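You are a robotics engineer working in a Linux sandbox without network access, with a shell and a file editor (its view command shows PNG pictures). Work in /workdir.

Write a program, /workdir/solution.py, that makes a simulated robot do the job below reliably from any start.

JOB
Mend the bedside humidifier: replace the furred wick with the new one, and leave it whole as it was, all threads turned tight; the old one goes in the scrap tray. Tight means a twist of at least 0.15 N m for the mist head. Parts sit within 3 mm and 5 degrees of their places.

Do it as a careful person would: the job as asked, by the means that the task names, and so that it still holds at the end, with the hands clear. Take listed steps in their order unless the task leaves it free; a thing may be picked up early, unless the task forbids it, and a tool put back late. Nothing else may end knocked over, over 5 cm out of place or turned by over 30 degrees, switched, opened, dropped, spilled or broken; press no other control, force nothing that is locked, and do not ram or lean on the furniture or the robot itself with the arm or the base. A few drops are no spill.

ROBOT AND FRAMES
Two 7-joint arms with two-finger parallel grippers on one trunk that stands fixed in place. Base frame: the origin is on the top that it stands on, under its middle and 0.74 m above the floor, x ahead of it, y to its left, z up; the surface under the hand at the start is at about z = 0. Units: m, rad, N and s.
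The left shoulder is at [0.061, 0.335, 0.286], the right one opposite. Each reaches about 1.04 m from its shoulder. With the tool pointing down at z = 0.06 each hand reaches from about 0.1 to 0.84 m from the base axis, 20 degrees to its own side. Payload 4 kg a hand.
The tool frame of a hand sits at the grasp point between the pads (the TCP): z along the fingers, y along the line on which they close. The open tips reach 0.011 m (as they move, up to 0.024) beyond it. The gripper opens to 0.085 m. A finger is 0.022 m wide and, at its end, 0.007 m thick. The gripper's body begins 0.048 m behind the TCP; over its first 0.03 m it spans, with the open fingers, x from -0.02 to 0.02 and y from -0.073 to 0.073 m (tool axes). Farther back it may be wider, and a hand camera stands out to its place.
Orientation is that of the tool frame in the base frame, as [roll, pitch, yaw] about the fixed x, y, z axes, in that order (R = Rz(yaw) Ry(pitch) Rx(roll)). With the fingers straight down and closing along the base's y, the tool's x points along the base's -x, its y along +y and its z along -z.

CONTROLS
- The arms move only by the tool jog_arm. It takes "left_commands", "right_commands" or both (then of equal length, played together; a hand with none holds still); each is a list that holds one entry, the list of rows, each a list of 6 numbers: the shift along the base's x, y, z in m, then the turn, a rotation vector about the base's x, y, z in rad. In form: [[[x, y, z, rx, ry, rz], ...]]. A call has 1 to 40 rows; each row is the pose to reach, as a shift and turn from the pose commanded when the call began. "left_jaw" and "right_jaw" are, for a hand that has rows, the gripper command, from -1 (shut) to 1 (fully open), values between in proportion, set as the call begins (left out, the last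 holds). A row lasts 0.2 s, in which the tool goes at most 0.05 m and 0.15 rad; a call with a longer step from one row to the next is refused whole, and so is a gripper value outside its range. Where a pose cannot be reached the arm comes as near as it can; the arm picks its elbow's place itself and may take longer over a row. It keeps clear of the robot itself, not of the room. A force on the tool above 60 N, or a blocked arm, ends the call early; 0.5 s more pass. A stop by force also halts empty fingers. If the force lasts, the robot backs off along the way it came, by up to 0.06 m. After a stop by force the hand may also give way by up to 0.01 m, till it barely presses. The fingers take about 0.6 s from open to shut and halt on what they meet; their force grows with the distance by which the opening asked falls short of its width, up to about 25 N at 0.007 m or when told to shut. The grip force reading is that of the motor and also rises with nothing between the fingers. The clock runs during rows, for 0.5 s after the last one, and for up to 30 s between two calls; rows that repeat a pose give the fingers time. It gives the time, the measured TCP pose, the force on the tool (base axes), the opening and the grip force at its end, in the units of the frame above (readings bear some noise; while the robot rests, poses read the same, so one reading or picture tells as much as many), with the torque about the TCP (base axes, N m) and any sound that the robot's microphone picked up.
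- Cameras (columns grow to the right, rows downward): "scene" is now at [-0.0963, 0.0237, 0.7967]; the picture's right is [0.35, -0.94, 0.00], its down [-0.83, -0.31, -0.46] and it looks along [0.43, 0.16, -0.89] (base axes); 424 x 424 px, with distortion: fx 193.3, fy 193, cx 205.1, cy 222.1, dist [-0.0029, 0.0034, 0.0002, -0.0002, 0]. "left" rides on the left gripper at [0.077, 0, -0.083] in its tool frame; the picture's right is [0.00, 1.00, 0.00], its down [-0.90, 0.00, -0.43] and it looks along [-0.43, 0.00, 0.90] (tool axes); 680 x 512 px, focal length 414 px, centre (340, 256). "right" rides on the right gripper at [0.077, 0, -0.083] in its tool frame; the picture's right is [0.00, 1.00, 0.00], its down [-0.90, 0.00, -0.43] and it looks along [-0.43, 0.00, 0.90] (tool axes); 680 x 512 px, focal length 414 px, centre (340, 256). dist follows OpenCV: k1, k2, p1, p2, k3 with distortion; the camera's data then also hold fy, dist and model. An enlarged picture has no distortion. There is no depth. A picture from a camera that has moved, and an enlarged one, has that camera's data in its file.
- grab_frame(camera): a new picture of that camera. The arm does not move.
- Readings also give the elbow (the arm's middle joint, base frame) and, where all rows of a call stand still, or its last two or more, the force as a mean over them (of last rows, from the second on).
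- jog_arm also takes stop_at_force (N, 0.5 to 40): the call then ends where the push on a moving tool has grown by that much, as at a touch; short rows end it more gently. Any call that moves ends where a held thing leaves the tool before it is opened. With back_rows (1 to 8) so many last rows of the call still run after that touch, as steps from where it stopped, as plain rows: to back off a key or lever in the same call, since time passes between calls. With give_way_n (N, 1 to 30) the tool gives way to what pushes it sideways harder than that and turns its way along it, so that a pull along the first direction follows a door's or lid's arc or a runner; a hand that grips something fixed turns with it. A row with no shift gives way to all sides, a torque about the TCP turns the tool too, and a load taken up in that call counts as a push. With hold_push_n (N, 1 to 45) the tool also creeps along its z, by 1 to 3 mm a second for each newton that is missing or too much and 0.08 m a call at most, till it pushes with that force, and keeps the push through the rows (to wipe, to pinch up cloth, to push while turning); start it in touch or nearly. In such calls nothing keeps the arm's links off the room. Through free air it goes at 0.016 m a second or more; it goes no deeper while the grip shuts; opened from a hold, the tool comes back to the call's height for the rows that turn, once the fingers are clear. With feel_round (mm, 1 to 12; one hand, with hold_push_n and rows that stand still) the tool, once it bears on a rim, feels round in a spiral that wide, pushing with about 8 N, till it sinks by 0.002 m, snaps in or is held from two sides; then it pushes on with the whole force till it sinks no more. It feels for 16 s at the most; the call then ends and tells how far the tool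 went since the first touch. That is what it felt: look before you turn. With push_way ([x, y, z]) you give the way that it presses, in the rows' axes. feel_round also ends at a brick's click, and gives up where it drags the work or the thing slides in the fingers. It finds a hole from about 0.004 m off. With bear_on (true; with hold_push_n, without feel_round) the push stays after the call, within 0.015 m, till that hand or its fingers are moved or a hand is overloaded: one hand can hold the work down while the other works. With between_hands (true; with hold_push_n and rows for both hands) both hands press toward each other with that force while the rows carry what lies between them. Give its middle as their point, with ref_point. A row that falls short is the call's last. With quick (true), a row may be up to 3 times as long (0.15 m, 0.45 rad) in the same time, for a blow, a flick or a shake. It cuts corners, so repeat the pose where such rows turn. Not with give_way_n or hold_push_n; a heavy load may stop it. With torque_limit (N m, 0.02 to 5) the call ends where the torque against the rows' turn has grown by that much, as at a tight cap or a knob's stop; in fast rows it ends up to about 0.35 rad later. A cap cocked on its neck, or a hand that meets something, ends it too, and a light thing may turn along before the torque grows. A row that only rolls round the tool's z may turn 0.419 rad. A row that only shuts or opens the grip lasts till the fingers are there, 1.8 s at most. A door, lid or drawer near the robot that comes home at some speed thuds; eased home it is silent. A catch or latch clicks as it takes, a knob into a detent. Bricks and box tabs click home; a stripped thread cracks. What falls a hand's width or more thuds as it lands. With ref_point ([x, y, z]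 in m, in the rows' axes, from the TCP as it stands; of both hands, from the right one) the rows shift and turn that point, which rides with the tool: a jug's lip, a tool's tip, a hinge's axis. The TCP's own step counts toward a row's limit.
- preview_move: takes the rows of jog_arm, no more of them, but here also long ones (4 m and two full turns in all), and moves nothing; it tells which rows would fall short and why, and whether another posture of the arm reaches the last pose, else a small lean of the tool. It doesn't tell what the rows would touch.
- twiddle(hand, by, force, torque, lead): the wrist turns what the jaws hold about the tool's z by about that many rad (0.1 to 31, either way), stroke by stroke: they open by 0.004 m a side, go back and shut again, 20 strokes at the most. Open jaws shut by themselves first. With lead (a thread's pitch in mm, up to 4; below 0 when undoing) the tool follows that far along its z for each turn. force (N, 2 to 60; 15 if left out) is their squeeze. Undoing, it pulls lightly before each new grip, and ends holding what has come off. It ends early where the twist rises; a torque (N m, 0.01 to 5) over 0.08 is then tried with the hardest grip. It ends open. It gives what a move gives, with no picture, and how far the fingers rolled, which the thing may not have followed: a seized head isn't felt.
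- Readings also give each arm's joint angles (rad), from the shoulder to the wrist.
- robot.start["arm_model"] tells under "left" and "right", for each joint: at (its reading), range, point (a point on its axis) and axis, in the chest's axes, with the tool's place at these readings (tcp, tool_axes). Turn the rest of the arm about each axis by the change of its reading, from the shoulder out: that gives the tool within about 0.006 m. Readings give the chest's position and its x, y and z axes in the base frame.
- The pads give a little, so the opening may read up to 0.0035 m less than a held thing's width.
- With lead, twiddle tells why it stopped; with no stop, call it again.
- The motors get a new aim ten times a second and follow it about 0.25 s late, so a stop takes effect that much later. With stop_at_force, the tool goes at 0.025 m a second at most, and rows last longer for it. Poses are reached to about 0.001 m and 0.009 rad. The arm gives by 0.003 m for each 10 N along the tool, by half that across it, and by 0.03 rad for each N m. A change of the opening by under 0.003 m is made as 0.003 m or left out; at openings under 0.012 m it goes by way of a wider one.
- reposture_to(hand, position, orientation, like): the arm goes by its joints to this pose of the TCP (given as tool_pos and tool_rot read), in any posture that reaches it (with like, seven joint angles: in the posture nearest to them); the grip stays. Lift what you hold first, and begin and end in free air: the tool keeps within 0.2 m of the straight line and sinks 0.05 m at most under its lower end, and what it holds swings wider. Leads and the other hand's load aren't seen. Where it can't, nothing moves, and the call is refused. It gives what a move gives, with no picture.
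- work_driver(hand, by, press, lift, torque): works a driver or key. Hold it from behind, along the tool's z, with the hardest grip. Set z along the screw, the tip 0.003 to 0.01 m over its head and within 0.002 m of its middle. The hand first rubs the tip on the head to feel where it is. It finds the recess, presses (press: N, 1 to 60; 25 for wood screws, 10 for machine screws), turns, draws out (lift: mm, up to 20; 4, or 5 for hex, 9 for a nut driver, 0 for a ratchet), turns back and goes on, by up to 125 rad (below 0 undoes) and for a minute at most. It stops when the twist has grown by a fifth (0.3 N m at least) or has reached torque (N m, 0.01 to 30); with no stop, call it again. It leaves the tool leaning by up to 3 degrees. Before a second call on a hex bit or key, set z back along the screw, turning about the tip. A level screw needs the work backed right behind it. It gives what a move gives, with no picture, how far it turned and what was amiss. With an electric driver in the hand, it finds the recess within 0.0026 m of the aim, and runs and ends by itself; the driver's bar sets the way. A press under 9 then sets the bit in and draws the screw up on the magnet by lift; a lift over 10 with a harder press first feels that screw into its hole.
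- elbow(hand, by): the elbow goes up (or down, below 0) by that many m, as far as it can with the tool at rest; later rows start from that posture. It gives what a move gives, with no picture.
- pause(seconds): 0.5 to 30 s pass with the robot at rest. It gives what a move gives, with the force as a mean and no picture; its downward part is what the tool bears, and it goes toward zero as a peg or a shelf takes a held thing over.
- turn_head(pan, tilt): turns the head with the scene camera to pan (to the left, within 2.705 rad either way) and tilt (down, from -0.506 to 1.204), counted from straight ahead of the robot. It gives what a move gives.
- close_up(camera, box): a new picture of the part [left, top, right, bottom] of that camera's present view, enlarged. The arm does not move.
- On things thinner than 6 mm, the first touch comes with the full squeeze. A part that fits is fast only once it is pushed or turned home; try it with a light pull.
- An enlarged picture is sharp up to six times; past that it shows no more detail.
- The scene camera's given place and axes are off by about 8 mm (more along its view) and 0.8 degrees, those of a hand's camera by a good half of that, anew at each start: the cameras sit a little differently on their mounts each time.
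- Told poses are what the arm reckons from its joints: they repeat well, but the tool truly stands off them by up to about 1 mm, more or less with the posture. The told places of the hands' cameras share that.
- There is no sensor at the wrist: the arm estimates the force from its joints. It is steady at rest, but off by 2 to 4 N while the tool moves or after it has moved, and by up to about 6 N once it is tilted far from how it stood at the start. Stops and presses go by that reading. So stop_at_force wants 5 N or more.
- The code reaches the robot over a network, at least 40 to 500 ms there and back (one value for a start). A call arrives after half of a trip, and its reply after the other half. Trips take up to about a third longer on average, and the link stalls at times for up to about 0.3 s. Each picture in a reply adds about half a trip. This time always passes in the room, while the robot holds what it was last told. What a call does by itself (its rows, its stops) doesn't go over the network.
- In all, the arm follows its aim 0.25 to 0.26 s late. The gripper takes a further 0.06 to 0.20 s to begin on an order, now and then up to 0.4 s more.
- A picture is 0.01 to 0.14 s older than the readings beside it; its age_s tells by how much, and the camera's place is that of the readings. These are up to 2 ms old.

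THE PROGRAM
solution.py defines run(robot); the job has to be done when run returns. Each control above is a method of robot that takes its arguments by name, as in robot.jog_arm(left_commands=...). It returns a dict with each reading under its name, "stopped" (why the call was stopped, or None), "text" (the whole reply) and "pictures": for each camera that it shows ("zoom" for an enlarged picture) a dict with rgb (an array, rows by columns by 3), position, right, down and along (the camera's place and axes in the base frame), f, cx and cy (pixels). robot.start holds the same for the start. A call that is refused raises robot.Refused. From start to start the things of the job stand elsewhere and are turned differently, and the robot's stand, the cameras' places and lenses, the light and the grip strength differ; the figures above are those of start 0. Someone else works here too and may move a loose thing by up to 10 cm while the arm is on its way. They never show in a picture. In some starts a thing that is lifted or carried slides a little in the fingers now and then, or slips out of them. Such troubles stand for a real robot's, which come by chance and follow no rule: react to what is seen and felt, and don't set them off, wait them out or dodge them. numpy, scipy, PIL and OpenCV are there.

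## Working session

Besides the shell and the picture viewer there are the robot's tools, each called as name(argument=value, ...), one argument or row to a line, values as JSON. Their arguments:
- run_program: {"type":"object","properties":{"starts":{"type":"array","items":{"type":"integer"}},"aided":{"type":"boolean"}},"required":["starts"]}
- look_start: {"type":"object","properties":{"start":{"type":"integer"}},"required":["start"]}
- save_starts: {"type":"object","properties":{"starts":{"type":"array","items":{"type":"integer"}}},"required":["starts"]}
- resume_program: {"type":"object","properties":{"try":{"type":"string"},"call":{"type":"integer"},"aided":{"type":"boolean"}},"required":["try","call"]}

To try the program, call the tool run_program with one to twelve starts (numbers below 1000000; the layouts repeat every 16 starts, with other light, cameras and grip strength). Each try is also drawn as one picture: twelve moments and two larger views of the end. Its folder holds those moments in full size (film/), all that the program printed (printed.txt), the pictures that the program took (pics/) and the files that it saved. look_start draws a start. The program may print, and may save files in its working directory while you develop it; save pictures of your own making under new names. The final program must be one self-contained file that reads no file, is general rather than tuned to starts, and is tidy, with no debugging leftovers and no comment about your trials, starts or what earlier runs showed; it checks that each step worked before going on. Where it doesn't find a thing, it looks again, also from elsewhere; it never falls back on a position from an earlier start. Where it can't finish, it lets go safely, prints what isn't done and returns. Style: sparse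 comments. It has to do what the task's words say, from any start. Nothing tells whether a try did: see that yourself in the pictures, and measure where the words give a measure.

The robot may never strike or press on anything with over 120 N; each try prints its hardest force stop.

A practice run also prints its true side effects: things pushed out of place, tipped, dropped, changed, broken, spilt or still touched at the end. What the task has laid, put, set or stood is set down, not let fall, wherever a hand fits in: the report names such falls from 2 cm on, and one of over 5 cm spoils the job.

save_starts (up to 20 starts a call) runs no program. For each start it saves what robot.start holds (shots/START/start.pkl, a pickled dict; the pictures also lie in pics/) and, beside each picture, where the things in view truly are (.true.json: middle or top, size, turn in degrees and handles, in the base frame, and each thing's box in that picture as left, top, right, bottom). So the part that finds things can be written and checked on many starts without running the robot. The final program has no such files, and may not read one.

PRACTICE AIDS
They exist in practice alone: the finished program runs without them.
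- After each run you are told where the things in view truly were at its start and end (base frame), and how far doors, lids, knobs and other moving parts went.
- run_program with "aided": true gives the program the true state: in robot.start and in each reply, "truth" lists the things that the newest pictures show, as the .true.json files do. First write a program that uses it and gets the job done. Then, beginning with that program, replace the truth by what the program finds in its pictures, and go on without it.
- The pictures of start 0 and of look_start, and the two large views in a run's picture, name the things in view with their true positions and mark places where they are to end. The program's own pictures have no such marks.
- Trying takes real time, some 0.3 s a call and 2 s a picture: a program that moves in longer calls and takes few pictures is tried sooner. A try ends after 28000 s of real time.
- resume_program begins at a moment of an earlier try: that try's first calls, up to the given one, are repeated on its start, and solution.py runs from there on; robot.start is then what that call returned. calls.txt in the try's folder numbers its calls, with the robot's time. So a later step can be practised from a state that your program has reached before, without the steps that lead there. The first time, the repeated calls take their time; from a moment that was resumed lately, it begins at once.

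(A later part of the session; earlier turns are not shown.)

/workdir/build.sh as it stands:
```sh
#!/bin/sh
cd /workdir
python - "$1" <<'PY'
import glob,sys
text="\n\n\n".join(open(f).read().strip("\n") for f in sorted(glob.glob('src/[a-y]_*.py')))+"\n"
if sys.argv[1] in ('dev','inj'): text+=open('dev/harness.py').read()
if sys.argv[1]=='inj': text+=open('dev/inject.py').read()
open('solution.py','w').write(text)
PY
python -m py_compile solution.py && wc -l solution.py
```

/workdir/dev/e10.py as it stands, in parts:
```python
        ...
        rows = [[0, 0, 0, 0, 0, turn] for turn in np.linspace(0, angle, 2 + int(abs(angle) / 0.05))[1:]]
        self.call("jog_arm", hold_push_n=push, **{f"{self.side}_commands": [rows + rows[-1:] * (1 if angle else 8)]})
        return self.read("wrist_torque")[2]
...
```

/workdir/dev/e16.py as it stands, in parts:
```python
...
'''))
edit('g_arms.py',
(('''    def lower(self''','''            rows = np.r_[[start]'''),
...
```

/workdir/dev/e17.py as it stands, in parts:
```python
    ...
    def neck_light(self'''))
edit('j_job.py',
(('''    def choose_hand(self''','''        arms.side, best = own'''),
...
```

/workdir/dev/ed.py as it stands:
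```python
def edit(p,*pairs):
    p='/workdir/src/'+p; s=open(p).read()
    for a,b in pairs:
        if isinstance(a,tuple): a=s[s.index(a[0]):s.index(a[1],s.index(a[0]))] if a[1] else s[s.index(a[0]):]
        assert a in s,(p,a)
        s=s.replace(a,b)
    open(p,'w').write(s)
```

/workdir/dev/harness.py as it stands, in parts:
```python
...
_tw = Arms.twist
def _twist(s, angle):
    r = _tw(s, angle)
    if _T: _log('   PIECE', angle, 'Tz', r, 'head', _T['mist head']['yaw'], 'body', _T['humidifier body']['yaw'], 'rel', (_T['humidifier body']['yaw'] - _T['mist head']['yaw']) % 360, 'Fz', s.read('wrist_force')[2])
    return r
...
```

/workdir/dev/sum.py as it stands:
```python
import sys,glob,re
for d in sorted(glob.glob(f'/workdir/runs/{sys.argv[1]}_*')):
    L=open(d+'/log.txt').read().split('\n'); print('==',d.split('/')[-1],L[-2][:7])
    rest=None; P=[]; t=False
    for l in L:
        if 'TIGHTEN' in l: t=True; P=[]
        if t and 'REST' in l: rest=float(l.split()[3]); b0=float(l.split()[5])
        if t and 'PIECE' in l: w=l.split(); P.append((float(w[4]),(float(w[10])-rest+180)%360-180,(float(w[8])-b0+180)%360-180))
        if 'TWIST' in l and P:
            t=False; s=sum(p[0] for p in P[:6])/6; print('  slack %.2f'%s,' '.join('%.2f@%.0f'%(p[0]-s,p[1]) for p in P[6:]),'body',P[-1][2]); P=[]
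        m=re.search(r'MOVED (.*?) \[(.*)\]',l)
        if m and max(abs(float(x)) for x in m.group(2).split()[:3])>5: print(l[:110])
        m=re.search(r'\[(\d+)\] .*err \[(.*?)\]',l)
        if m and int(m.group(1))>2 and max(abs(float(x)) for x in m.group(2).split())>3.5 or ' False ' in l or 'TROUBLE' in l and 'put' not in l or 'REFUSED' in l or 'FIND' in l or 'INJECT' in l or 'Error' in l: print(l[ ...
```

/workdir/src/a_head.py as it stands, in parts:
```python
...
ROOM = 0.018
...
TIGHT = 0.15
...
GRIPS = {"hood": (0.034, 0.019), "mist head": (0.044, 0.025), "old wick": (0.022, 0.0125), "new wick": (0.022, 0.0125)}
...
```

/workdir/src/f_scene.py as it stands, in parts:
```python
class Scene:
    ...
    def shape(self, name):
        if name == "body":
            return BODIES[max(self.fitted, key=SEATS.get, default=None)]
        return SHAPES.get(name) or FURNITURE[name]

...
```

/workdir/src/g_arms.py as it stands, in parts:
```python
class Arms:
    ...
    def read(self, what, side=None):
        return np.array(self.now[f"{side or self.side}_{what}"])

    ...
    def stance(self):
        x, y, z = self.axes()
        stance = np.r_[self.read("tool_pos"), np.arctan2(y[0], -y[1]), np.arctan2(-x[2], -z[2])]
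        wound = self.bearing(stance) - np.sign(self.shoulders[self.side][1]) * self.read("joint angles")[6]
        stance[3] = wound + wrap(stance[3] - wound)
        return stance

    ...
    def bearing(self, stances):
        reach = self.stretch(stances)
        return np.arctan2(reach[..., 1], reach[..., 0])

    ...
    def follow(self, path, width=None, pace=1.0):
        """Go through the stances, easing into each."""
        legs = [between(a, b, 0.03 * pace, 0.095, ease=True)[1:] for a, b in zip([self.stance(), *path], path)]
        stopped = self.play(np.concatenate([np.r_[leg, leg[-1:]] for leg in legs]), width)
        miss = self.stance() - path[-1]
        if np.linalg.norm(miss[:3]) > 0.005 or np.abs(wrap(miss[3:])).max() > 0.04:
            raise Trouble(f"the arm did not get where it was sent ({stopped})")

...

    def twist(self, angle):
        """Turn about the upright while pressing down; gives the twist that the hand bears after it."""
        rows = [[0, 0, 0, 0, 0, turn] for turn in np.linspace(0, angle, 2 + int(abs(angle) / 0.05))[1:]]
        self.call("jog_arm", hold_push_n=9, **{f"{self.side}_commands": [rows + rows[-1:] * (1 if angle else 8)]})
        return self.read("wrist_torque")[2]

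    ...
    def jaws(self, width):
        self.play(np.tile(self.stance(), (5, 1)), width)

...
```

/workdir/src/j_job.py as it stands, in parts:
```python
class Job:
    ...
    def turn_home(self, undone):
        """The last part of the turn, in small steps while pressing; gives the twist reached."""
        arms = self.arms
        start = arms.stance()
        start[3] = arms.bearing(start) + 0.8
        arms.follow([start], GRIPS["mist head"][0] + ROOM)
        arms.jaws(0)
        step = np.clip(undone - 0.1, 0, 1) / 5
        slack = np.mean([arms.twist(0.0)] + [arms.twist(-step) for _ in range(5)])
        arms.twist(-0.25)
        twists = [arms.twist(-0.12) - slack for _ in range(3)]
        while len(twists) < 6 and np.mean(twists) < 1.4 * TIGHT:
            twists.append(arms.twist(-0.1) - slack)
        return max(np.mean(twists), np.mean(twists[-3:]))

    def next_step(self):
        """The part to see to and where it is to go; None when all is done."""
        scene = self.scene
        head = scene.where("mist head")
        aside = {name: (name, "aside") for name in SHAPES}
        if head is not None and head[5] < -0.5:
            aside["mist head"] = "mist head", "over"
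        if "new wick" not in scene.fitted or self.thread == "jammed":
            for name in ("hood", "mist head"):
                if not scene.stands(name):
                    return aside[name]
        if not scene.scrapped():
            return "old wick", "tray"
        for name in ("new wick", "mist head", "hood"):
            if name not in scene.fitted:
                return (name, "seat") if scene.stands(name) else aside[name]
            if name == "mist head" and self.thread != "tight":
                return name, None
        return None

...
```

```bash
cd /workdir; cat > dev/t30.py <<'E'
import glob,numpy as np,re
rows=[]
for f in sorted(glob.glob('/workdir/runs/0*/log.txt')):
    L=open(f).read().split('\n'); t=False; first=True; U=[]
    for l in L:
        if 'UNSCREW' in l and not U: u=True
        if 'TIGHTEN' in l: t=first; P=[]; first=False
        if t and 'REST' in l:
            w=l.split(); rest=float(w[3]); b0=float(w[5]) if len(w)>5 else None
        if t and 'PIECE' in l and b0 is not None:
            w=l.split(); P.append((float(w[2]),float(w[4]),(float(w[10])-rest+180)%360-180,(float(w[8])-b0+180)%360-180,float(w[12])))
        if 'TWIST' in l and t and P:
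            t=False; P=np.array(P); free=P[P[:,2]<-2]
            if len(free)<3: continue
            s=free[:,1].mean(); Q=P[P[:,2]>=-2]
            print(f.split('/')[-2].ljust(12),'%.2f(%.2f)'%(s,free[:,1].std()),' '.join('%.2f@%.0f/%.0f'%(q[1]-s,q[2],q[3]) for q in Q))
            rows+=[(q[1]-s,q[2],q[3]) for q in Q]
R=np.array(rows)
for lo,hi in((-2,1),(1,4),(4,7),(7,9),(9,11),(11,13),(13,15),(15,20)):
    for name,m in(('still',R[:,2]>-2),('spin',R[:,2]<=-2)):
        k=m&(R[:,1]>=lo)&(R[:,1]<hi)
        if k.sum(): print(lo,hi,name,k.sum(),'%.2f +- %.2f'%(R[k,0].mean(),R[k,0].std()))
E
python dev/t30.py
```

```text
016_start0   0.08(0.05) 0.04@2/0 0.34@10/0 0.20@13/-4 0.27@14/-10 0.39@15/-16 0.46@14/-22
016_start15  -0.02(0.15) 0.03@1/-1 0.28@9/-1 0.40@13/-2 0.31@13/-2 0.23@13/-2 0.35@13/-4
016_start4   0.01(0.03) 0.08@4/-1 0.39@11/-1 0.25@12/-1 0.26@13/-5 0.31@15/-10 0.32@16/-17
016_start6   -0.06(0.04) 0.07@4/0 0.17@8/0 0.04@8/0 0.43@10/0 0.46@13/0 0.27@14/0
016_start8   -0.17(0.08) -0.19@3/0 0.41@10/0 0.29@12/0 0.24@12/0 0.24@14/-3 0.21@15/-9
016_start9   -0.07(0.04) -0.06@4/0 0.20@10/-2 0.14@14/-5 0.15@15/-12 0.39@16/-18 0.00@17/-25
017_start10  -0.03(0.05) 0.26@7/-1 0.33@12/-3 0.62@13/-8 0.59@14/-13
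017_start11  -0.16(0.06) 0.50@9/0 0.39@11/-3 0.46@12/-3 0.26@12/-3
017_start12  0.05(0.05) 0.47@7/-1 0.21@8/-1 0.35@8/-1 0.50@11/-3
017_start13  -0.06(0.05) 0.24@7/0 0.46@13/0 0.27@13/-6 0.16@15/-11
017_start18  0.03(0.06) 0.32@8/0 0.25@9/0 0.38@11/0 0.36@13/-4
017_start22  0.15(0.06) 0.20@-1/1 0.44@11/0 0.35@13/-2 0.32@14/-2 0.65@14/-2
017_start3   -0.03(0.08) 0.14@8/0 0.60@12/0 0.28@12/-1 0.24@12/-1
017_start5   -0.19(0.04) 0.39@7/0 0.25@7/0 0.40@10/0 0.48@13/-1
018_start17  0.31(0.09) 0.33@0/-3 0.42@0/-10 0.60@0/-14 -0.02@0/-14
018_start20  0.15(0.10) 0.54@1/-8 0.48@1/-16 0.32@1/-22 0.32@1/-29
018_start30  0.02(0.06) 0.18@10/0 0.56@15/-2 0.30@17/-7 0.32@18/-13
020_start17  -0.06(0.03) 0.15@6/0 0.39@12/0 0.24@15/-4 0.25@15/-9
020_start20  -0.08(0.04) 0.52@10/0 0.30@11/-1 0.57@12/-1 0.30@12/-7
020_start25  0.01(0.05) -0.02@6/-2 0.27@8/-7 0.10@10/-12 0.12@11/-17 0.14@12/-22 -0.02@13/-27 0.10@13/-32
020_start26  0.12(0.05) 0.20@4/0 0.45@8/0 0.62@13/0 0.39@13/-1
023_start16  -0.16(0.04) 0.21@8/0 0.22@14/-1 0.54@14/-7 0.49@15/-12
023_start19  0.10(0.09) 0.24@7/0 0.58@12/0 0.46@13/0 0.27@14/0
023_start21  0.08(0.04) 0.15@6/-1 0.35@10/-1 0.32@13/-4 0.27@14/-9
023_start24  -0.07(0.06) 0.24@7/0 0.25@9/0 0.31@14/-1 0.17@14/-7
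025_start100 0.07(0.05) 0.19@10/0 0.07@13/-4 0.07@15/-9 0.14@15/-15 0.05@16/-20 -0.33@16/-25 -0.09@16/-31
025_start104 0.09(0.07) 0.28@9/0 0.71@13/-2 0.62@13/-6 0.45@14/-6
025_start105 0.06(0.07) 0.30@8/0 0.01@11/-4 -0.02@13/-8 0.00@15/-13 0.37@15/-18 0.16@15/-23 0.27@16/-28
-2 1 still 1 0.20 +- 0.00
-2 1 spin 4 0.33 +- 0.23
1 4 still 3 -0.04 +- 0.11
1 4 spin 4 0.42 +- 0.09
4 7 still 6 0.10 +- 0.08
4 7 spin 1 -0.02 +- 0.00
7 9 still 16 0.27 +- 0.11
7 9 spin 1 0.27 +- 0.00
9 11 still 13 0.34 +- 0.11
9 11 spin 2 0.15 +- 0.05
11 13 still 13 0.38 +- 0.13
11 13 spin 9 0.28 +- 0.15
13 15 still 10 0.39 +- 0.12
13 15 spin 28 0.33 +- 0.19
15 20 spin 23 0.21 +- 0.19
```

```bash
cd /workdir; grep -h -A6 "UNSCREW" runs/02[035]_*/log.txt | grep "PIECE" | awk '$3!=0.0{print $5, "rel",$11,"body",$9, "|"}' | tr '\n' ' '; echo; sed -n 110,201p runs/024_start104/calls.txt | tr '\n' ';' | cut -c1-1500
```

```text
0.05 rel 332.0 body -131.0 | 0.08 rel 332.0 body -90.0 | -0.07 rel 332.0 body -105.0 | -0.02 rel 331.0 body -46.0 | 0.13 rel 332.0 body -142.0 | -0.19 rel 332.0 body -131.0 | -0.04 rel 331.0 body -133.0 | 0.1 rel 331.0 body -115.0 | 0.06 rel 331.0 body -74.0 | 0.0 rel 331.0 body -137.0 | -0.05 rel 333.0 body -104.0 | 0.15 rel 331.0 body -74.0 | -0.04 rel 332.0 body -46.0 | 
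110 306.1 s jog_arm;111 306.2 s grab_frame;112 306.5 s close_up;113 306.9 s close_up;114 307.4 s preview_move;115 309.1 s jog_arm;116 314.7 s jog_arm;117 316.4 s jog_arm;118 319.2 s jog_arm;119 319.4 s preview_move;120 325.6 s jog_arm;121 331.2 s reposture_to;122 331.4 s close_up;123 332.6 s preview_move;124 338.0 s jog_arm;125 338.2 s grab_frame;126 338.4 s close_up;127 338.8 s close_up;128 339.3 s preview_move;129 340.7 s jog_arm;130 340.9 s grab_frame;131 341.1 s close_up;132 341.5 s close_up;133 342.0 s preview_move;134 343.7 s jog_arm;135 349.4 s jog_arm;136 351.0 s jog_arm;137 351.2 s preview_move;138 354.9 s jog_arm;139 355.0 s grab_frame;140 355.3 s close_up;141 355.7 s close_up;142 356.0 s preview_move;143 359.2 s jog_arm;144 361.0 s jog_arm;145 362.7 s jog_arm;146 364.1 s jog_arm;147 364.3 s grab_frame;148 364.6 s close_up;149 365.0 s preview_move;150 366.4 s jog_arm;151 366.6 s grab_frame;152 366.9 s close_up;153 367.3 s close_up;154 367.5 s preview_move;155 369.4 s jog_arm;156 373.2 s jog_arm;157 374.9 s jog_arm;158 440.4 s twiddle;159 461.3 s twiddle;160 464.7 s jog_arm;161 468.2 s jog_arm;162 471.5 s jog_arm;163 473.2 s jog_arm;164 475.6 s jog_arm;165 477.1 s jog_arm;166 478.5 s jog_arm;167 480.0 s jog_arm;168 481.4 s jog_arm;169 482.9 s jog_arm;170 484.9 s jog_arm;171 486.4 s jog_arm;172 487.9 s jog_arm;173 489.5 s jog_arm;174 491.6 s jog_arm;175 493.1 s jog_arm;176 493.2 s grab_frame;177 493.5 s close_up;178 494.4 s preview_move;179 497.3 s jog_arm;180 497.4 s
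```

```bash
cd /workdir; ls runs/024_start104/pics | grep png | tr '\n' ' '; cat runs/024_start104/pics/110_left.json | head -c 900; echo; sed -n 153,158p runs/025_start100/calls.txt; sed -n 148,152p runs/025_start105/calls.txt
```

```text
000_left.png 000_right.png 000_scene.png 008_zoom.png 009_zoom.png 014_left.png 017_left.png 021_left.png 024_left.png 028_left.png 031_left.png 032_zoom.png 034_zoom.png 043_left.png 044_zoom.png 045_zoom.png 051_left.png 052_zoom.png 056_left.png 057_zoom.png 058_zoom.png 073_left.png 074_zoom.png 075_zoom.png 081_left.png 082_zoom.png 086_left.png 087_zoom.png 088_zoom.png 097_left.png 098_zoom.png 099_zoom.png 105_left.png 106_zoom.png 110_left.png 111_zoom.png 112_zoom.png 120_left.png 121_zoom.png 122_zoom.png 128_left.png 129_zoom.png 132_left.png 133_zoom.png 134_zoom.png 144_zoom.png 148_left.png 149_zoom.png 150_zoom.png 153_left.png 154_zoom.png 155_zoom.png 162_left.png 163_zoom.png 164_zoom.png 171_left.png 172_zoom.png 175_left.png 176_zoom.png 177_zoom.png 204_left.png 205_zoom.png 208_left.png 209_zoom.png 210_zoom.png 217_left.png 218_zoom.png 219_zoom.png 225_left.png 226_zoom.png 230_zoom.png {"position": [0.2654, -0.2778, 0.2386], "right": [-0.806, -0.5919, 0.0018], "down": [-0.5346, 0.7292, 0.4271], "along": [-0.2541, 0.3433, -0.9042], "f": 413.7, "cx": 340.0, "cy": 256.0, "age_s": 0.035}
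153 449.3 s jog_arm
154 450.9 s jog_arm
155 452.4 s jog_arm
156 454.6 s jog_arm
157 456.2 s jog_arm
158 457.8 s jog_arm
148 413.0 s jog_arm
149 414.4 s jog_arm
150 415.8 s jog_arm
151 417.8 s jog_arm
152 419.2 s jog_arm
```

```bash
cd /workdir; python - <<'E'
import cv2,numpy as np
d='runs/024_start104/pics/'
ims=[cv2.resize(cv2.imread(d+n+'.png'),(510,384) if 'left' in n else (384,384)) for n in ('081_left','132_left','148_left','082_zoom','133_zoom','149_zoom','144_zoom')]
top=np.hstack(ims[:3]); bot=np.hstack(ims[3:]); bot=cv2.resize(bot,(top.shape[1],382))
cv2.imwrite('v/m1.png',np.vstack([top,bot]))
E
for n in 081 132 148 153; do cat runs/024_start104/pics/${n}_left.json | cut -c1-140; echo; done
```

```text
{"position": [0.488, 0.0958, 0.2147], "right": [-0.1555, -0.9878, -0.0027], "down": [-0.8805, 0.1374, 0.4538], "along": [-0.4479, 0.0731, -0

{"position": [0.4554, 0.0466, 0.2169], "right": [-0.8073, -0.5902, 0.0017], "down": [-0.5317, 0.7284, 0.432], "along": [-0.2561, 0.3479, -0.

{"position": [0.4917, 0.1783, 0.2174], "right": [-0.2961, -0.9552, 0.0026], "down": [-0.8617, 0.2683, 0.4308], "along": [-0.4122, 0.1252, -0

{"position": [0.4834, 0.16, 0.2173], "right": [-0.532, -0.8468, 0.0014], "down": [-0.7638, 0.4806, 0.4308], "along": [-0.3654, 0.2282, -0.90
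```

View /workdir/v/m1.png

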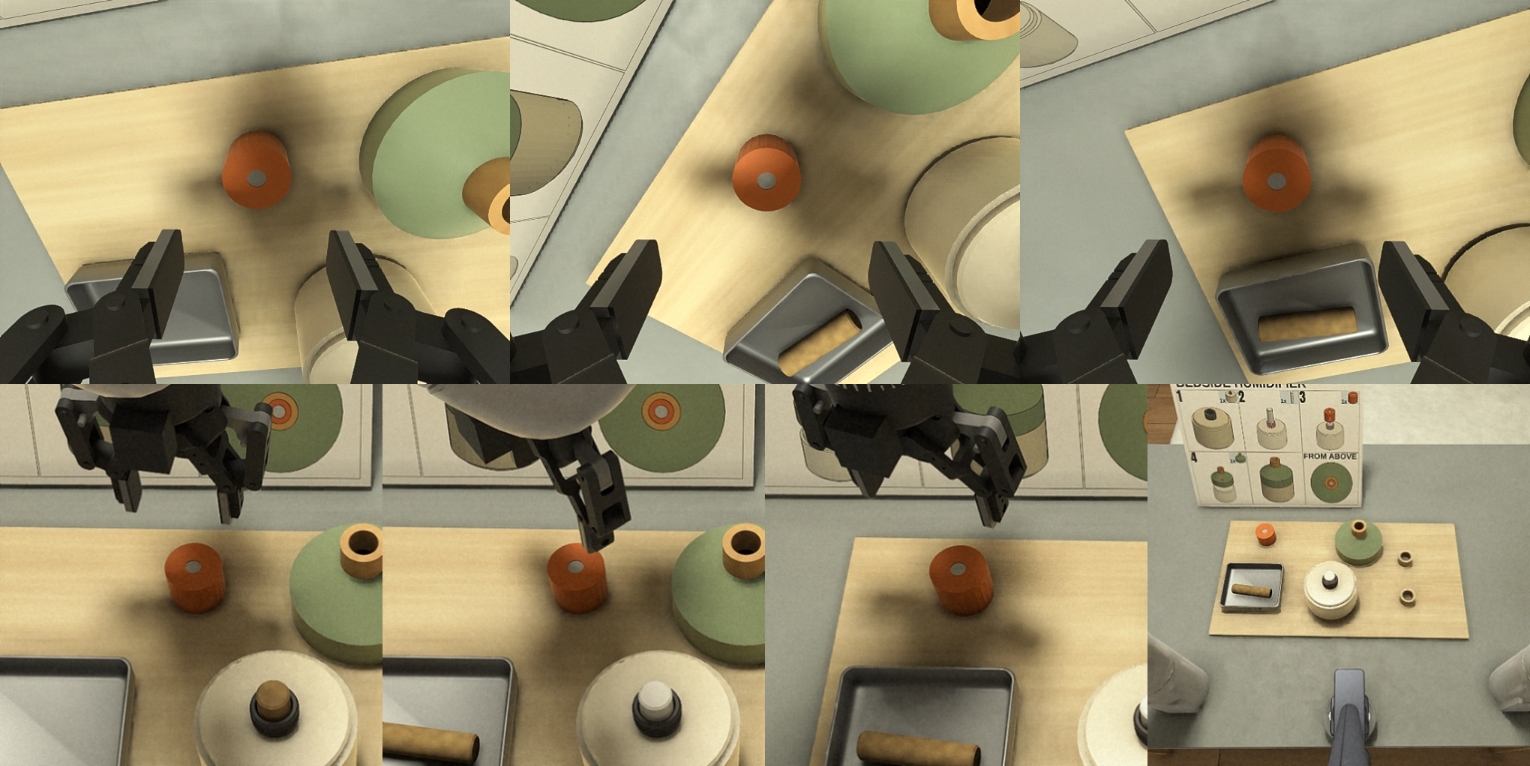

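```bash
cd /workdir; cat > solution.py <<'E'
import numpy as np
def run(robot):
    r=robot.start
    side='right' if r['right_finger_force']>10 else 'left'
    def st(r):
        T={t['name']:t for t in r['truth']}
        return T['mist head']['yaw'],T['humidifier body']['yaw']
    h0,b0=st(r)
    def twist(angle,push):
        rows=[[0,0,0,0,0,t] for t in np.linspace(0,angle,2+int(abs(angle)/0.05))[1:]]
        r=robot.jog_arm(hold_push_n=push,**{side+'_commands':[rows+rows[-1:]*(1 if angle else 8)]})
        h,b=st(r)
        print(angle,push,'Tz',r[side+'_wrist_torque'][2],'head',h-h0,'body',b-b0,'z',r[side+'_tool_pos'][2],'Fz',r[side+'_wrist_force'][2],r['stopped'],r.get('sound'))
    twist(0,16); twist(-0.25,16)
    for _ in range(3): twist(-0.12,16)
    twist(0,24)
    for _ in range(4): twist(-0.1,24)
E
```

```text
(no output)
```

resume_program(
  try="025_start100",
  call=155,
  aided=true,
)

```text
start 100: the program crashed; ended at 453 s after 0 calls; force stops 0; side effects: hm collar is still touched; picture: runs/026_start100/film.png
truly, at the start (base frame, m): humidifier body middle [0.265, 0.038, 0.056], turned -105.0 degrees; new wick middle [0.301, -0.166, 0.053], turned -101.0 degrees; humidifier hood middle [0.265, 0.038, 0.119], turned -105.0 degrees; scrap tray inside top [0.283, 0.202, 0.014], turned -93.0 degrees; humidifier leaflet middle [0.614, -0.063, 0.133], turned -94.0 degrees; scrap tray middle [0.283, 0.202, 0.023], turned -93.0 degrees; humidifier parts board middle [0.311, 0.005, 0.016], turned -93.0 degrees
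truly, at the end (base frame, m): humidifier body middle [0.266, 0.038, 0.056], turned -105.0 degrees; humidifier hood middle [0.388, -0.05, 0.051], turned -105.0 degrees; mist head middle [0.266, 0.038, 0.105], turned 82.0 degrees; furred wick middle [0.281, 0.2, 0.025], turned -174.0 degrees; scrap tray inside top [0.282, 0.202, 0.014], turned -93.0 degrees; humidifier parts board middle [0.311, 0.005, 0.016], turned -93.0 degrees; scrap tray middle [0.282, 0.202, 0.023], turned -93.0 degrees; humidifier leaflet middle [0.614, -0.063, 0.133], turned -94.0 degrees
Traceback (most recent call last):
  File "solution.py", line 8, in run
    h0,b0=st(r)
          ~~^^^
  File "solution.py", line 7, in st
    return T['mist head']['yaw'],T['humidifier body']['yaw']
           ~^^^^^^^^^^^^^
KeyError: 'mist head'
```

resume_program(
  try="025_start105",
  call=150,
  aided=true,
)

```text
start 105: the program ran to its end; ended at 432 s after 10 calls; force stops 0; side effects: hm collar is still touched; picture: runs/027_start105/film.png
truly, at the start (base frame, m): humidifier body middle [0.386, -0.011, 0.056], turned -46.0 degrees; new wick middle [0.235, -0.166, 0.053], turned 150.0 degrees; humidifier hood middle [0.386, -0.011, 0.119], turned -46.0 degrees; mist head middle [0.386, -0.011, 0.105], turned -46.0 degrees; scrap tray inside top [0.302, 0.16, 0.014], turned -91.0 degrees; scrap tray middle [0.302, 0.16, 0.023], turned -91.0 degrees; humidifier leaflet middle [0.636, -0.092, 0.133], turned -90.0 degrees; humidifier parts board middle [0.338, -0.036, 0.016], turned -91.0 degrees
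truly, at the end (base frame, m): humidifier body middle [0.389, -0.013, 0.056], turned -54.0 degrees; humidifier hood middle [0.26, 0.014, 0.051], turned -46.0 degrees; mist head middle [0.389, -0.013, 0.105], turned 120.0 degrees; furred wick middle [0.306, 0.152, 0.025], turned -93.0 degrees; scrap tray inside top [0.304, 0.162, 0.014], turned -90.0 degrees; humidifier parts board middle [0.338, -0.036, 0.016], turned -91.0 degrees; scrap tray middle [0.304, 0.162, 0.023], turned -90.0 degrees; humidifier leaflet middle [0.636, -0.092, 0.133], turned -90.0 degrees
0 16 Tz -0.01 head 1.0 body 0.0 z 0.1187 Fz 15.9 None None
-0.25 16 Tz 0.4 head -13.0 body 0.0 z 0.1187 Fz 15.0 None None
-0.12 16 Tz 0.54 head -19.0 body -1.0 z 0.1184 Fz 16.1 None None
-0.12 16 Tz 0.27 head -25.0 body -4.0 z 0.1183 Fz 14.9 None None
-0.12 16 Tz 0.2 head -31.0 body -8.0 z 0.118 Fz 16.4 None None
0 24 Tz 0.43 head -31.0 body -8.0 z 0.1179 Fz 23.8 None None
-0.1 24 Tz 0.67 head -32.0 body -8.0 z 0.1159 Fz 22.1 None None
-0.1 24 Tz 0.51 head -32.0 body -8.0 z 0.1134 Fz 21.6 None None
-0.1 24 Tz 0.42 head -32.0 body -8.0 z 0.1106 Fz 22.3 None None
-0.1 24 Tz 0.33 head -32.0 body -8.0 z 0.1083 Fz 21.8 None None
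```

```bash
cd /workdir; cat > solution.py <<'E'
import numpy as np
def run(robot):
    r=robot.start
    side='right' if r['right_finger_force']>10 else 'left'
    T={}
    def st(r):
        T.update({t['name']:t['yaw'] for t in r['truth'] if 'yaw' in t})
        return T.get('mist head'),T.get('humidifier body')
    def twist(angle,push):
        rows=[[0,0,0,0,0,t] for t in np.linspace(0,angle,2+int(abs(angle)/0.05))[1:]]
        r=robot.jog_arm(hold_push_n=push,**{side+'_commands':[rows+rows[-1:]*(1 if angle else 8)]})
        h,b=st(r)
        print(angle,push,'Tz',r[side+'_wrist_torque'][2],'head',h,'body',b,'z',r[side+'_tool_pos'][2],'Fz',r[side+'_wrist_force'][2],r['stopped'],r.get('sound'))
    twist(0,15); twist(-0.25,15)
    for _ in range(3): twist(-0.12,15)
    twist(0,20)
    for _ in range(4): twist(-0.1,20)
E
```

```text
(no output)
```

resume_program(
  try="025_start100",
  call=155,
  aided=true,
)

```text
start 100: the program ran to its end; ended at 471 s after 10 calls; force stops 0; side effects: hm collar is still touched; picture: runs/028_start100/film.png
truly, at the start (base frame, m): humidifier body middle [0.265, 0.038, 0.056], turned -105.0 degrees; new wick middle [0.301, -0.166, 0.053], turned -101.0 degrees; humidifier hood middle [0.265, 0.038, 0.119], turned -105.0 degrees; scrap tray inside top [0.283, 0.202, 0.014], turned -93.0 degrees; humidifier leaflet middle [0.614, -0.063, 0.133], turned -94.0 degrees; scrap tray middle [0.283, 0.202, 0.023], turned -93.0 degrees; humidifier parts board middle [0.311, 0.005, 0.016], turned -93.0 degrees
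truly, at the end (base frame, m): humidifier body middle [0.265, 0.041, 0.056], turned -119.0 degrees; humidifier hood middle [0.388, -0.05, 0.051], turned -105.0 degrees; mist head middle [0.265, 0.041, 0.105], turned 43.0 degrees; furred wick middle [0.281, 0.2, 0.025], turned -174.0 degrees; scrap tray inside top [0.283, 0.203, 0.014], turned -93.0 degrees; humidifier parts board middle [0.311, 0.006, 0.016], turned -93.0 degrees; scrap tray middle [0.283, 0.203, 0.023], turned -93.0 degrees; humidifier leaflet middle [0.614, -0.063, 0.133], turned -94.0 degrees
0 15 Tz 0.07 head 82.0 body -105.0 z 0.1201 Fz 15.1 None None
-0.25 15 Tz 0.12 head 68.0 body -105.0 z 0.12 Fz 14.7 None None
-0.12 15 Tz 0.34 head 62.0 body -105.0 z 0.12 Fz 15.7 None None
-0.12 15 Tz 0.5 head 55.0 body -109.0 z 0.12 Fz 12.1 None None
-0.12 15 Tz 0.26 head 49.0 body -115.0 z 0.1193 Fz 12.7 None None
0 20 Tz 0.08 head 48.0 body -116.0 z 0.1191 Fz 18.6 None None
-0.1 20 Tz 0.79 head 45.0 body -119.0 z 0.1193 Fz 21.9 None None
-0.1 20 Tz 0.67 head 43.0 body -119.0 z 0.1177 Fz 18.5 None None
-0.1 20 Tz 0.6 head 43.0 body -119.0 z 0.1162 Fz 19.4 None None
-0.1 20 Tz 0.46 head 43.0 body -119.0 z 0.1149 Fz 17.0 None None
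```

```bash
cd /workdir/dev; python - <<'E'
from ed import edit
edit('g_arms.py',('''    def twist(self, angle):
''','''    def twist(self, angle, push=9):
'''),('''"jog_arm", hold_push_n=9,''','''"jog_arm", hold_push_n=push,'''))
edit('j_job.py',(('''        """The last part of the turn,''','''    def next_step'''),'''        """The last part of the turn, pressing ever harder so that the body does not spin; gives the twist reached."""
        arms = self.arms
        start = arms.stance()
        start[3] = arms.bearing(start) + 0.8
        arms.follow([start], GRIPS["mist head"][0] + ROOM)
        arms.jaws(0)
        step = np.clip(undone - 0.1, 0, 1) / 5
        slack = np.mean([arms.twist(0.0)] + [arms.twist(-step) for _ in range(5)])
        arms.twist(-0.25, 12)
        twists = []
        for push in (14, 15, 16, 18, 20, 20):
            twists.append(arms.twist(-0.11, push) - slack)
            if len(twists) > 2 and np.mean(twists) > 1.6 * TIGHT:
                break
        arms.twist(0.0, 6)
        return max(np.mean(twists), np.mean(twists[-3:]))

'''))
s=open('harness.py').read().replace("def _twist(s, angle):\n    r = _tw(s, angle)","def _twist(s, angle, *a):\n    r = _tw(s, angle, *a)")
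open('harness.py','w').write(s)
E
cd ..; grep -h "jaw: -1.0" runs/02[035]_*/log.txt runs/01[678]_*/log.txt | grep -o "w 0.04[0-9]* g [0-9.]*" | awk '{print int($4)}' | sort -n | uniq -c | tr '\n' ' '; for f in runs/01[678]_*/log.txt runs/02[03]_*/log.txt; do echo -n "$(basename $(dirname $f)):$(grep -m1 -A3 UNSCREW $f | grep -o ' g [0-9.]*' | head -1) "; done; ./build.sh dev
```

```text
      2 20      11 21       4 22      18 23      14 24       6 28       6 29       9 30       1 31       3 33      18 34      19 35       3 36       4 37       4 40       4 42       8 43       1 44 016_start0: g 25.2 016_start15: g 23.8 016_start3: g 21.1 016_start4: g 34.5 016_start5: g 23.6 016_start6: g 24.7 016_start8: g 28.5 016_start9: g 33.7 017_start10: g 24.8 017_start11: g 21.8 017_start12: g 21.6 017_start13: g 29.4 017_start18: g 29.1 017_start22: g 40.3 017_start3: g 20.5 017_start5: g 23.6 018_start16: g 30.7 018_start17: g 43.4 018_start19: 018_start20: g 35.4 018_start23: 018_start25: g 35.3 018_start26: g 23.5 018_start30: g 34.5 020_start16: g 30.8 020_start17: g 43.6 020_start19: 020_start20: g 35.5 020_start23: 020_start25: g 36.0 020_start26: g 23.4 023_start16: g 30.6 023_start19: g 21.9 023_start21: g 42.4 023_start23: 023_start24: g 36.1 023_start27: 023_start28: g 33.7 1692 solution.py
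```

run_program(
  starts=[3,12,25,100,11],
  aided=true,
)

```text
start 3: the program ran to its end; ended at 508 s after 191 calls; force stops 0; side effects: none; picture: runs/029_start3/film.png
truly, at the start (base frame, m): humidifier body middle [0.264, 0.084, 0.056], turned -133.0 degrees; new wick middle [0.265, -0.169, 0.053], turned -66.0 degrees; humidifier hood middle [0.264, 0.084, 0.119], turned -133.0 degrees; scrap tray inside top [0.244, 0.24, 0.014], turned -85.0 degrees; humidifier leaflet middle [0.595, -0.007, 0.133], turned -89.0 degrees; humidifier parts board middle [0.3, 0.049, 0.016], turned -85.0 degrees; scrap tray middle [0.244, 0.24, 0.023], turned -85.0 degrees
truly, at the end (base frame, m): humidifier body middle [0.264, 0.084, 0.056], turned -133.0 degrees; humidifier hood middle [0.265, 0.084, 0.119], turned -132.0 degrees; mist head middle [0.264, 0.084, 0.105], turned 38.0 degrees; furred wick middle [0.241, 0.237, 0.025], turned -176.0 degrees; scrap tray inside top [0.244, 0.24, 0.014], turned -85.0 degrees
The wick is replaced, the mist head is tight and the hood is back on.

start 12: the program ran to its end; ended at 469 s after 191 calls; force stops 0; side effects: none; picture: runs/029_start12/film.png
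truly, at the start (base frame, m): humidifier body middle [0.277, 0.015, 0.056], turned -137.0 degrees; new wick middle [0.286, -0.094, 0.053], turned -15.0 degrees; humidifier hood middle [0.277, 0.015, 0.119], turned -137.0 degrees; scrap tray inside top [0.239, 0.172, 0.014], turned -90.0 degrees; humidifier leaflet middle [0.585, -0.033, 0.133], turned -83.0 degrees; humidifier parts board middle [0.281, -0.023, 0.016], turned -90.0 degrees; scrap tray middle [0.239, 0.172, 0.023], turned -90.0 degrees
truly, at the end (base frame, m): humidifier body middle [0.278, 0.015, 0.056], turned -137.0 degrees; humidifier hood middle [0.279, 0.016, 0.119], turned -137.0 degrees; mist head middle [0.278, 0.015, 0.105], turned 19.0 degrees; furred wick middle [0.231, 0.185, 0.025], turned -149.0 degrees; scrap tray inside top [0.239, 0.172, 0.014], turned -90.0 degrees
The wick is replaced, the mist head is tight and the hood is back on.

start 25: the program ran to its end; ended at 514 s after 185 calls; force stops 0; side effects: none; picture: runs/029_start25/film.png
truly, at the start (base frame, m): humidifier body middle [0.386, -0.011, 0.056], turned -46.0 degrees; new wick middle [0.235, -0.166, 0.053], turned 150.0 degrees; humidifier hood middle [0.386, -0.011, 0.119], turned -46.0 degrees; mist head middle [0.386, -0.011, 0.105], turned -46.0 degrees; scrap tray inside top [0.302, 0.159, 0.014], turned -91.0 degrees; humidifier leaflet middle [0.636, -0.092, 0.133], turned -90.0 degrees; humidifier parts board middle [0.338, -0.036, 0.016], turned -91.0 degrees; scrap tray middle [0.302, 0.159, 0.023], turned -91.0 degrees
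truly, at the end (base frame, m): humidifier body middle [0.388, -0.014, 0.056], turned -55.0 degrees; humidifier hood middle [0.388, -0.014, 0.119], turned -46.0 degrees; mist head middle [0.388, -0.014, 0.105], turned 121.0 degrees; furred wick middle [0.3, 0.159, 0.025], turned 161.0 degrees; scrap tray inside top [0.302, 0.159, 0.014], turned -91.0 degrees
The wick is replaced, the mist head is tight and the hood is back on.

start 100: the program ran to its end; ended at 508 s after 185 calls; force stops 0; side effects: none; picture: runs/029_start100/film.png
truly, at the start (base frame, m): humidifier body middle [0.265, 0.038, 0.056], turned -105.0 degrees; new wick middle [0.301, -0.166, 0.053], turned -101.0 degrees; humidifier hood middle [0.265, 0.038, 0.119], turned -105.0 degrees; scrap tray inside top [0.283, 0.202, 0.014], turned -93.0 degrees; humidifier leaflet middle [0.614, -0.063, 0.133], turned -94.0 degrees; scrap tray middle [0.283, 0.202, 0.023], turned -93.0 degrees; humidifier parts board middle [0.311, 0.005, 0.016], turned -93.0 degrees
truly, at the end (base frame, m): humidifier body middle [0.265, 0.038, 0.056], turned -106.0 degrees; humidifier hood middle [0.266, 0.038, 0.119], turned -105.0 degrees; mist head middle [0.265, 0.038, 0.105], turned 113.0 degrees; furred wick middle [0.271, 0.202, 0.025], turned -20.0 degrees; scrap tray inside top [0.283, 0.202, 0.014], turned -93.0 degrees
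The wick is replaced, the mist head is tight and the hood is back on.

start 11: the program ran to its end; ended at 523 s after 187 calls; force stops 0; side effects: none; picture: runs/029_start11/film.png
truly, at the start (base frame, m): humidifier body middle [0.246, -0.086, 0.056], turned -63.0 degrees; new wick middle [0.261, 0.06, 0.053], turned -172.0 degrees; humidifier hood middle [0.246, -0.086, 0.119], turned -63.0 degrees; scrap tray inside top [0.233, 0.16, 0.014], turned -88.0 degrees; humidifier leaflet middle [0.585, -0.191, 0.133], turned -90.0 degrees; scrap tray middle [0.233, 0.16, 0.023], turned -88.0 degrees; humidifier parts board middle [0.278, -0.034, 0.016], turned -88.0 degrees
truly, at the end (base frame, m): humidifier body middle [0.247, -0.087, 0.056], turned -62.0 degrees; humidifier hood middle [0.248, -0.087, 0.119], turned -63.0 degrees; mist head middle [0.247, -0.087, 0.105], turned 91.0 degrees; furred wick middle [0.214, 0.168, 0.025], turned 27.0 degrees; scrap tray inside top [0.233, 0.16, 0.014], turned -88.0 degrees
The wick is replaced, the mist head is tight and the hood is back on.
```

```bash
cd /workdir; python dev/sum.py 029; for s in 3 12 11 100; do echo == $s; awk '/TIGHTEN/{p=1} /CARRY hood seat/{p=0} p' runs/029_start$s/log.txt | grep -v "grasps\|preview\|MOVED" | tail -22 | grep "jog_" | cut -c1-150; done
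```

```text
== 029_start100  507.3 
  slack -0.00 0.34@6 0.41@9 0.69@11 0.94@16 0.08@16 body -1.0
== 029_start11  522.2 
  slack -0.25 0.42@8 0.39@10 0.28@10 0.30@10 0.32@10 body 0.0
== 029_start12  468.9 
  slack 0.11 0.21@7 0.02@7 0.41@8 0.29@11 0.35@12 0.31@12 body 0.0
== 029_start25  513.7 
  slack 0.05 -0.12@9 0.04@11 0.05@15 0.92@17 0.26@17 body -10.0
== 029_start3  507.5 
  53.5  [3] track tray () [] True [0.95] err [-4.  -2.6]  0.0s
 235.3  [11] track body () [] False [0.38, 0.38] err [-0.8 -0.7]  0.3s
  slack -0.06 0.50@8 0.51@10 0.24@11 0.01@11 -0.17@11 body 0.0
== 3
 448.9   #155 jog_ r 4 {hold_push_n: 9} [263.1  84.  119.4] F [ 1.  -1.1  7.4] Tz -0.02 w 0.0424 g 20.9   
 450.5   #156 jog_ r 4 {hold_push_n: 9} [263.2  83.9 119.3] F [ 0.8 -1.   9.4] Tz -0.12 w 0.0424 g 20.9   
 452.2   #157 jog_ r 4 {hold_push_n: 9} [263.2  83.9 119.2] F [-0.3  0.   9.3] Tz -0.15 w 0.0424 g 21.1   
 453.8   #158 jog_ r 4 {hold_push_n: 9} [263.3  83.9 119.2] F [ 0.  -2.4  8.7] Tz 0.05 w 0.0424 g 21.4   
 456.0   #159 jog_ r 7 {hold_push_n: 12} [263.2  84.  118.8] F [-0.5 -2.4 11.8] Tz 0.44 w 0.0424 g 21.2   
 457.6   #160 jog_ r 4 {hold_push_n: 14} [263.5  84.1 117.5] F [ 0.  -3.3 11.7] Tz 0.45 w 0.0432 g 21.0   
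 459.1   #161 jog_ r 4 {hold_push_n: 15} [264.   84.7 114.3] F [ 2.2 -2.6 11.6] Tz 0.18 w 0.0435 g 20.9   
 460.8   #162 jog_ r 4 {hold_push_n: 16} [264.3  84.8 110.1] F [-0.2 -2.6 12.7] Tz -0.05 w 0.044 g 21.1   
 463.3   #163 jog_ r 9 {hold_push_n: 6} [264.3  84.8 110.1] F [ 0.6 -1.8  8. ] Tz -0.23 w 0.044 g 20.8   
 465.6   #164 jog_ r 5 {right_jaw: 0.46} [261.9  83.2 105.6] F [ 0.1 -0.6 -1.6] Tz 0.03 w 0.0621 g 0.0   
 467.2   #165 jog_ r 4 {} [262.   83.6 155.5] F [ 1.5 -0.8 -1.4] Tz 0.1 w 0.0621 g 0.1   
== 12
 417.8   #155 jog_ r 4 {hold_push_n: 9} [278.   15.5 119.1] F [ 0.2 -3.8  8.6] Tz 0.08 w 0.044 g 22.6   
 419.2   #156 jog_ r 4 {hold_push_n: 9} [278.   15.5 119.1] F [-0.1 -3.2  8.1] Tz 0.19 w 0.044 g 21.3   
 420.6   #157 jog_ r 4 {hold_push_n: 9} [278.   15.5 119. ] F [ 0.6 -3.1  9.9] Tz 0.14 w 0.044 g 21.6   
 422.6   #158 jog_ r 7 {hold_push_n: 12} [278.2  15.7 118.7] F [ 0.1 -3.5 12.2] Tz 0.32 w 0.0436 g 21.8   
 424.1   #159 jog_ r 4 {hold_push_n: 14} [279.   16.3 116.9] F [ 2.4 -2.5 11.7] Tz 0.13 w 0.0432 g 20.4   
 425.5   #160 jog_ r 4 {hold_push_n: 15} [279.5  16.7 114.6] F [ 0.4 -2.5 15.5] Tz 0.52 w 0.0424 g 19.4   
 427.0   #161 jog_ r 4 {hold_push_n: 16} [280.   16.8 113.2] F [ 2.  -2.9 13.3] Tz 0.4 w 0.0432 g 20.4   
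 428.4   #162 jog_ r 4 {hold_push_n: 18} [280.1  16.6 110.4] F [ 3.8 -4.6 16.6] Tz 0.46 w 0.0436 g 21.6   
 430.9   #163 jog_ r 9 {hold_push_n: 6} [280.2  16.5 110.4] F [ 4.8 -1.7  6. ] Tz 0.42 w 0.0436 g 22.0   
 432.9   #164 jog_ r 5 {right_jaw: 0.46} [278.7  16.  108. ] F [ 2.2 -0.7  1.3] Tz 0.12 w 0.062 g 0.0   
 434.3   #165 jog_ r 4 {} [278.   15.9 158.2] F [ 1.5 -2.1 -1.8] Tz 0.13 w 0.062 g 0.0   
== 11
 462.2   #151 jog_ r 4 {hold_push_n: 9} [246.5 -88.3 118.9] F [ 2.1 -2.3  8.3] Tz -0.33 w 0.0431 g 21.5   
 463.8   #152 jog_ r 4 {hold_push_n: 9} [246.4 -88.3 118.8] F [2.3 0.2 8.3] Tz -0.27 w 0.0431 g 21.8   
 465.4   #153 jog_ r 4 {hold_push_n: 9} [246.3 -88.3 118.8] F [-1.4 -0.5  8.7] Tz -0.18 w 0.0431 g 21.5   
 467.1   #154 jog_ r 4 {hold_push_n: 9} [246.2 -87.8 118.7] F [ 0.5 -2.1  8. ] Tz -0.11 w 0.0431 g 21.9   
 469.3   #155 jog_ r 7 {hold_push_n: 12} [246.1 -87.7 118.6] F [ 0.6 -2.8 13.7] Tz 0.17 w 0.0431 g 21.7   
 470.9   #156 jog_ r 4 {hold_push_n: 14} [246.5 -87.2 117.4] F [-0.6  0.1 11.5] Tz 0.14 w 0.0435 g 21.3   
 472.6   #157 jog_ r 4 {hold_push_n: 15} [246.8 -87.  114.8] F [ 0.7 -0.4 12.5] Tz 0.03 w 0.0441 g 22.2   
 474.3   #158 jog_ r 4 {hold_push_n: 16} [247.  -86.9 111.6] F [ 1.1 -1.4 13.4] Tz 0.05 w 0.0435 g 21.2   
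 476.9   #159 jog_ r 9 {hold_push_n: 6} [247.  -87.  111.6] F [ 1.9 -0.1  7.4] Tz 0.07 w 0.0435 g 21.8   
 479.6   #160 jog_ r 5 {right_jaw: 0.46} [245.7 -88.4 109.1] F [1.4 0.4 1.5] Tz -0.21 w 0.0619 g 0.1   
 481.2   #161 jog_ r 4 {} [246.2 -88.6 159.3] F [-0.2  0.1  0.8] Tz -0.28 w 0.0619 g 0.0   
== 100
 449.7   #149 jog_ l 4 {hold_push_n: 9} [266.1  37.2 119.6] F [-3.6 -0.4 10. ] Tz -0.01 w 0.0436 g 34.8   
 451.3   #150 jog_ l 4 {hold_push_n: 9} [266.1  37.2 119.6] F [-3.  -1.  10.2] Tz -0.12 w 0.0436 g 35.1   
 452.9   #151 jog_ l 4 {hold_push_n: 9} [266.1  37.2 119.5] F [-4.9 -1.7  9. ] Tz 0.01 w 0.0436 g 34.4   
 454.5   #152 jog_ l 4 {hold_push_n: 9} [266.1  37.2 119.5] F [-2.2 -1.1  9.6] Tz -0.02 w 0.0436 g 34.5   
 456.7   #153 jog_ l 7 {hold_push_n: 12} [266.1  37.2 119.5] F [-3.9  0.7 11.3] Tz 0.33 w 0.0436 g 34.7   
 458.2   #154 jog_ l 4 {hold_push_n: 14} [266.2  36.8 119.3] F [-3.5  0.2 13.8] Tz 0.41 w 0.0432 g 33.4   
 459.8   #155 jog_ l 4 {hold_push_n: 15} [266.3  35.7 119. ] F [-5.9 -1.2 15.4] Tz 0.69 w 0.0423 g 32.0   
 461.4   #156 jog_ l 4 {hold_push_n: 16} [266.2  35.6 118.8] F [-5.6 -0.8 16.4] Tz 0.93 w 0.0423 g 31.7   
 464.0   #157 jog_ l 9 {hold_push_n: 6} [265.8  35.8 118.8] F [-2.8 -4.5  6.2] Tz 0.07 w 0.0423 g 31.6   
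 466.8   #158 jog_ l 5 {left_jaw: 0.46} [266.3  37.4 117.2] F [-3.4 -0.1 -0.3] Tz -0.08 w 0.0616 g 0.0   
 468.4   #159 jog_ l 4 {} [266.5  37.6 166.5] F [-0.9 -0.1 -1.6] Tz -0.06 w 0.0616 g 0.1   
```

```bash
cd /workdir/dev; python - <<'E'
from ed import edit
edit('j_job.py',(('''        arms.twist(-0.25, 12)
''','''    def next_step'''),'''        twists, most = [], 0.55 * float(arms.read("finger_force"))
        for push in (12, 14, 15, 16, 17, 18, 20):
            twists.append(arms.twist(-0.11 if twists else -0.25, min(push, most)) - slack)
            if len(twists) > 2 and np.mean(twists[-3:]) > 1.8 * TIGHT:
                break
        arms.twist(0.0, 6)
        return max(np.mean(twists), np.mean(twists[-3:]))

'''))
E
sed -i 's/^_SALT, _NSLIP, _NMOVE, _MAXT = .*/_SALT, _NSLIP, _NMOVE, _MAXT = 0, 2, 2, 6/' inject.py; cd ..; ./build.sh inj; grep -n -A18 "def turn_home" solution.py
```

```text
1732 solution.py
1447:    def turn_home(self, undone):
1448-        """The last part of the turn, pressing ever harder so that the body does not spin; gives the twist reached."""
1449-        arms = self.arms
1450-        start = arms.stance()
1451-        start[3] = arms.bearing(start) + 0.8
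1452-        arms.follow([start], GRIPS["mist head"][0] + ROOM)
1453-        arms.jaws(0)
1454-        step = np.clip(undone - 0.1, 0, 1) / 5
1455-        slack = np.mean([arms.twist(0.0)] + [arms.twist(-step) for _ in range(5)])
1456-        twists, most = [], 0.55 * float(arms.read("finger_force"))
1457-        for push in (12, 14, 15, 16, 17, 18, 20):
1458-            twists.append(arms.twist(-0.11 if twists else -0.25, min(push, most)) - slack)
1459-            if len(twists) > 2 and np.mean(twists[-3:]) > 1.8 * TIGHT:
1460-                break
1461-        arms.twist(0.0, 6)
1462-        return max(np.mean(twists), np.mean(twists[-3:]))
1463-
1464-    def next_step(self):
1465-        """The part to see to and where it is to go; None when all is done."""
```

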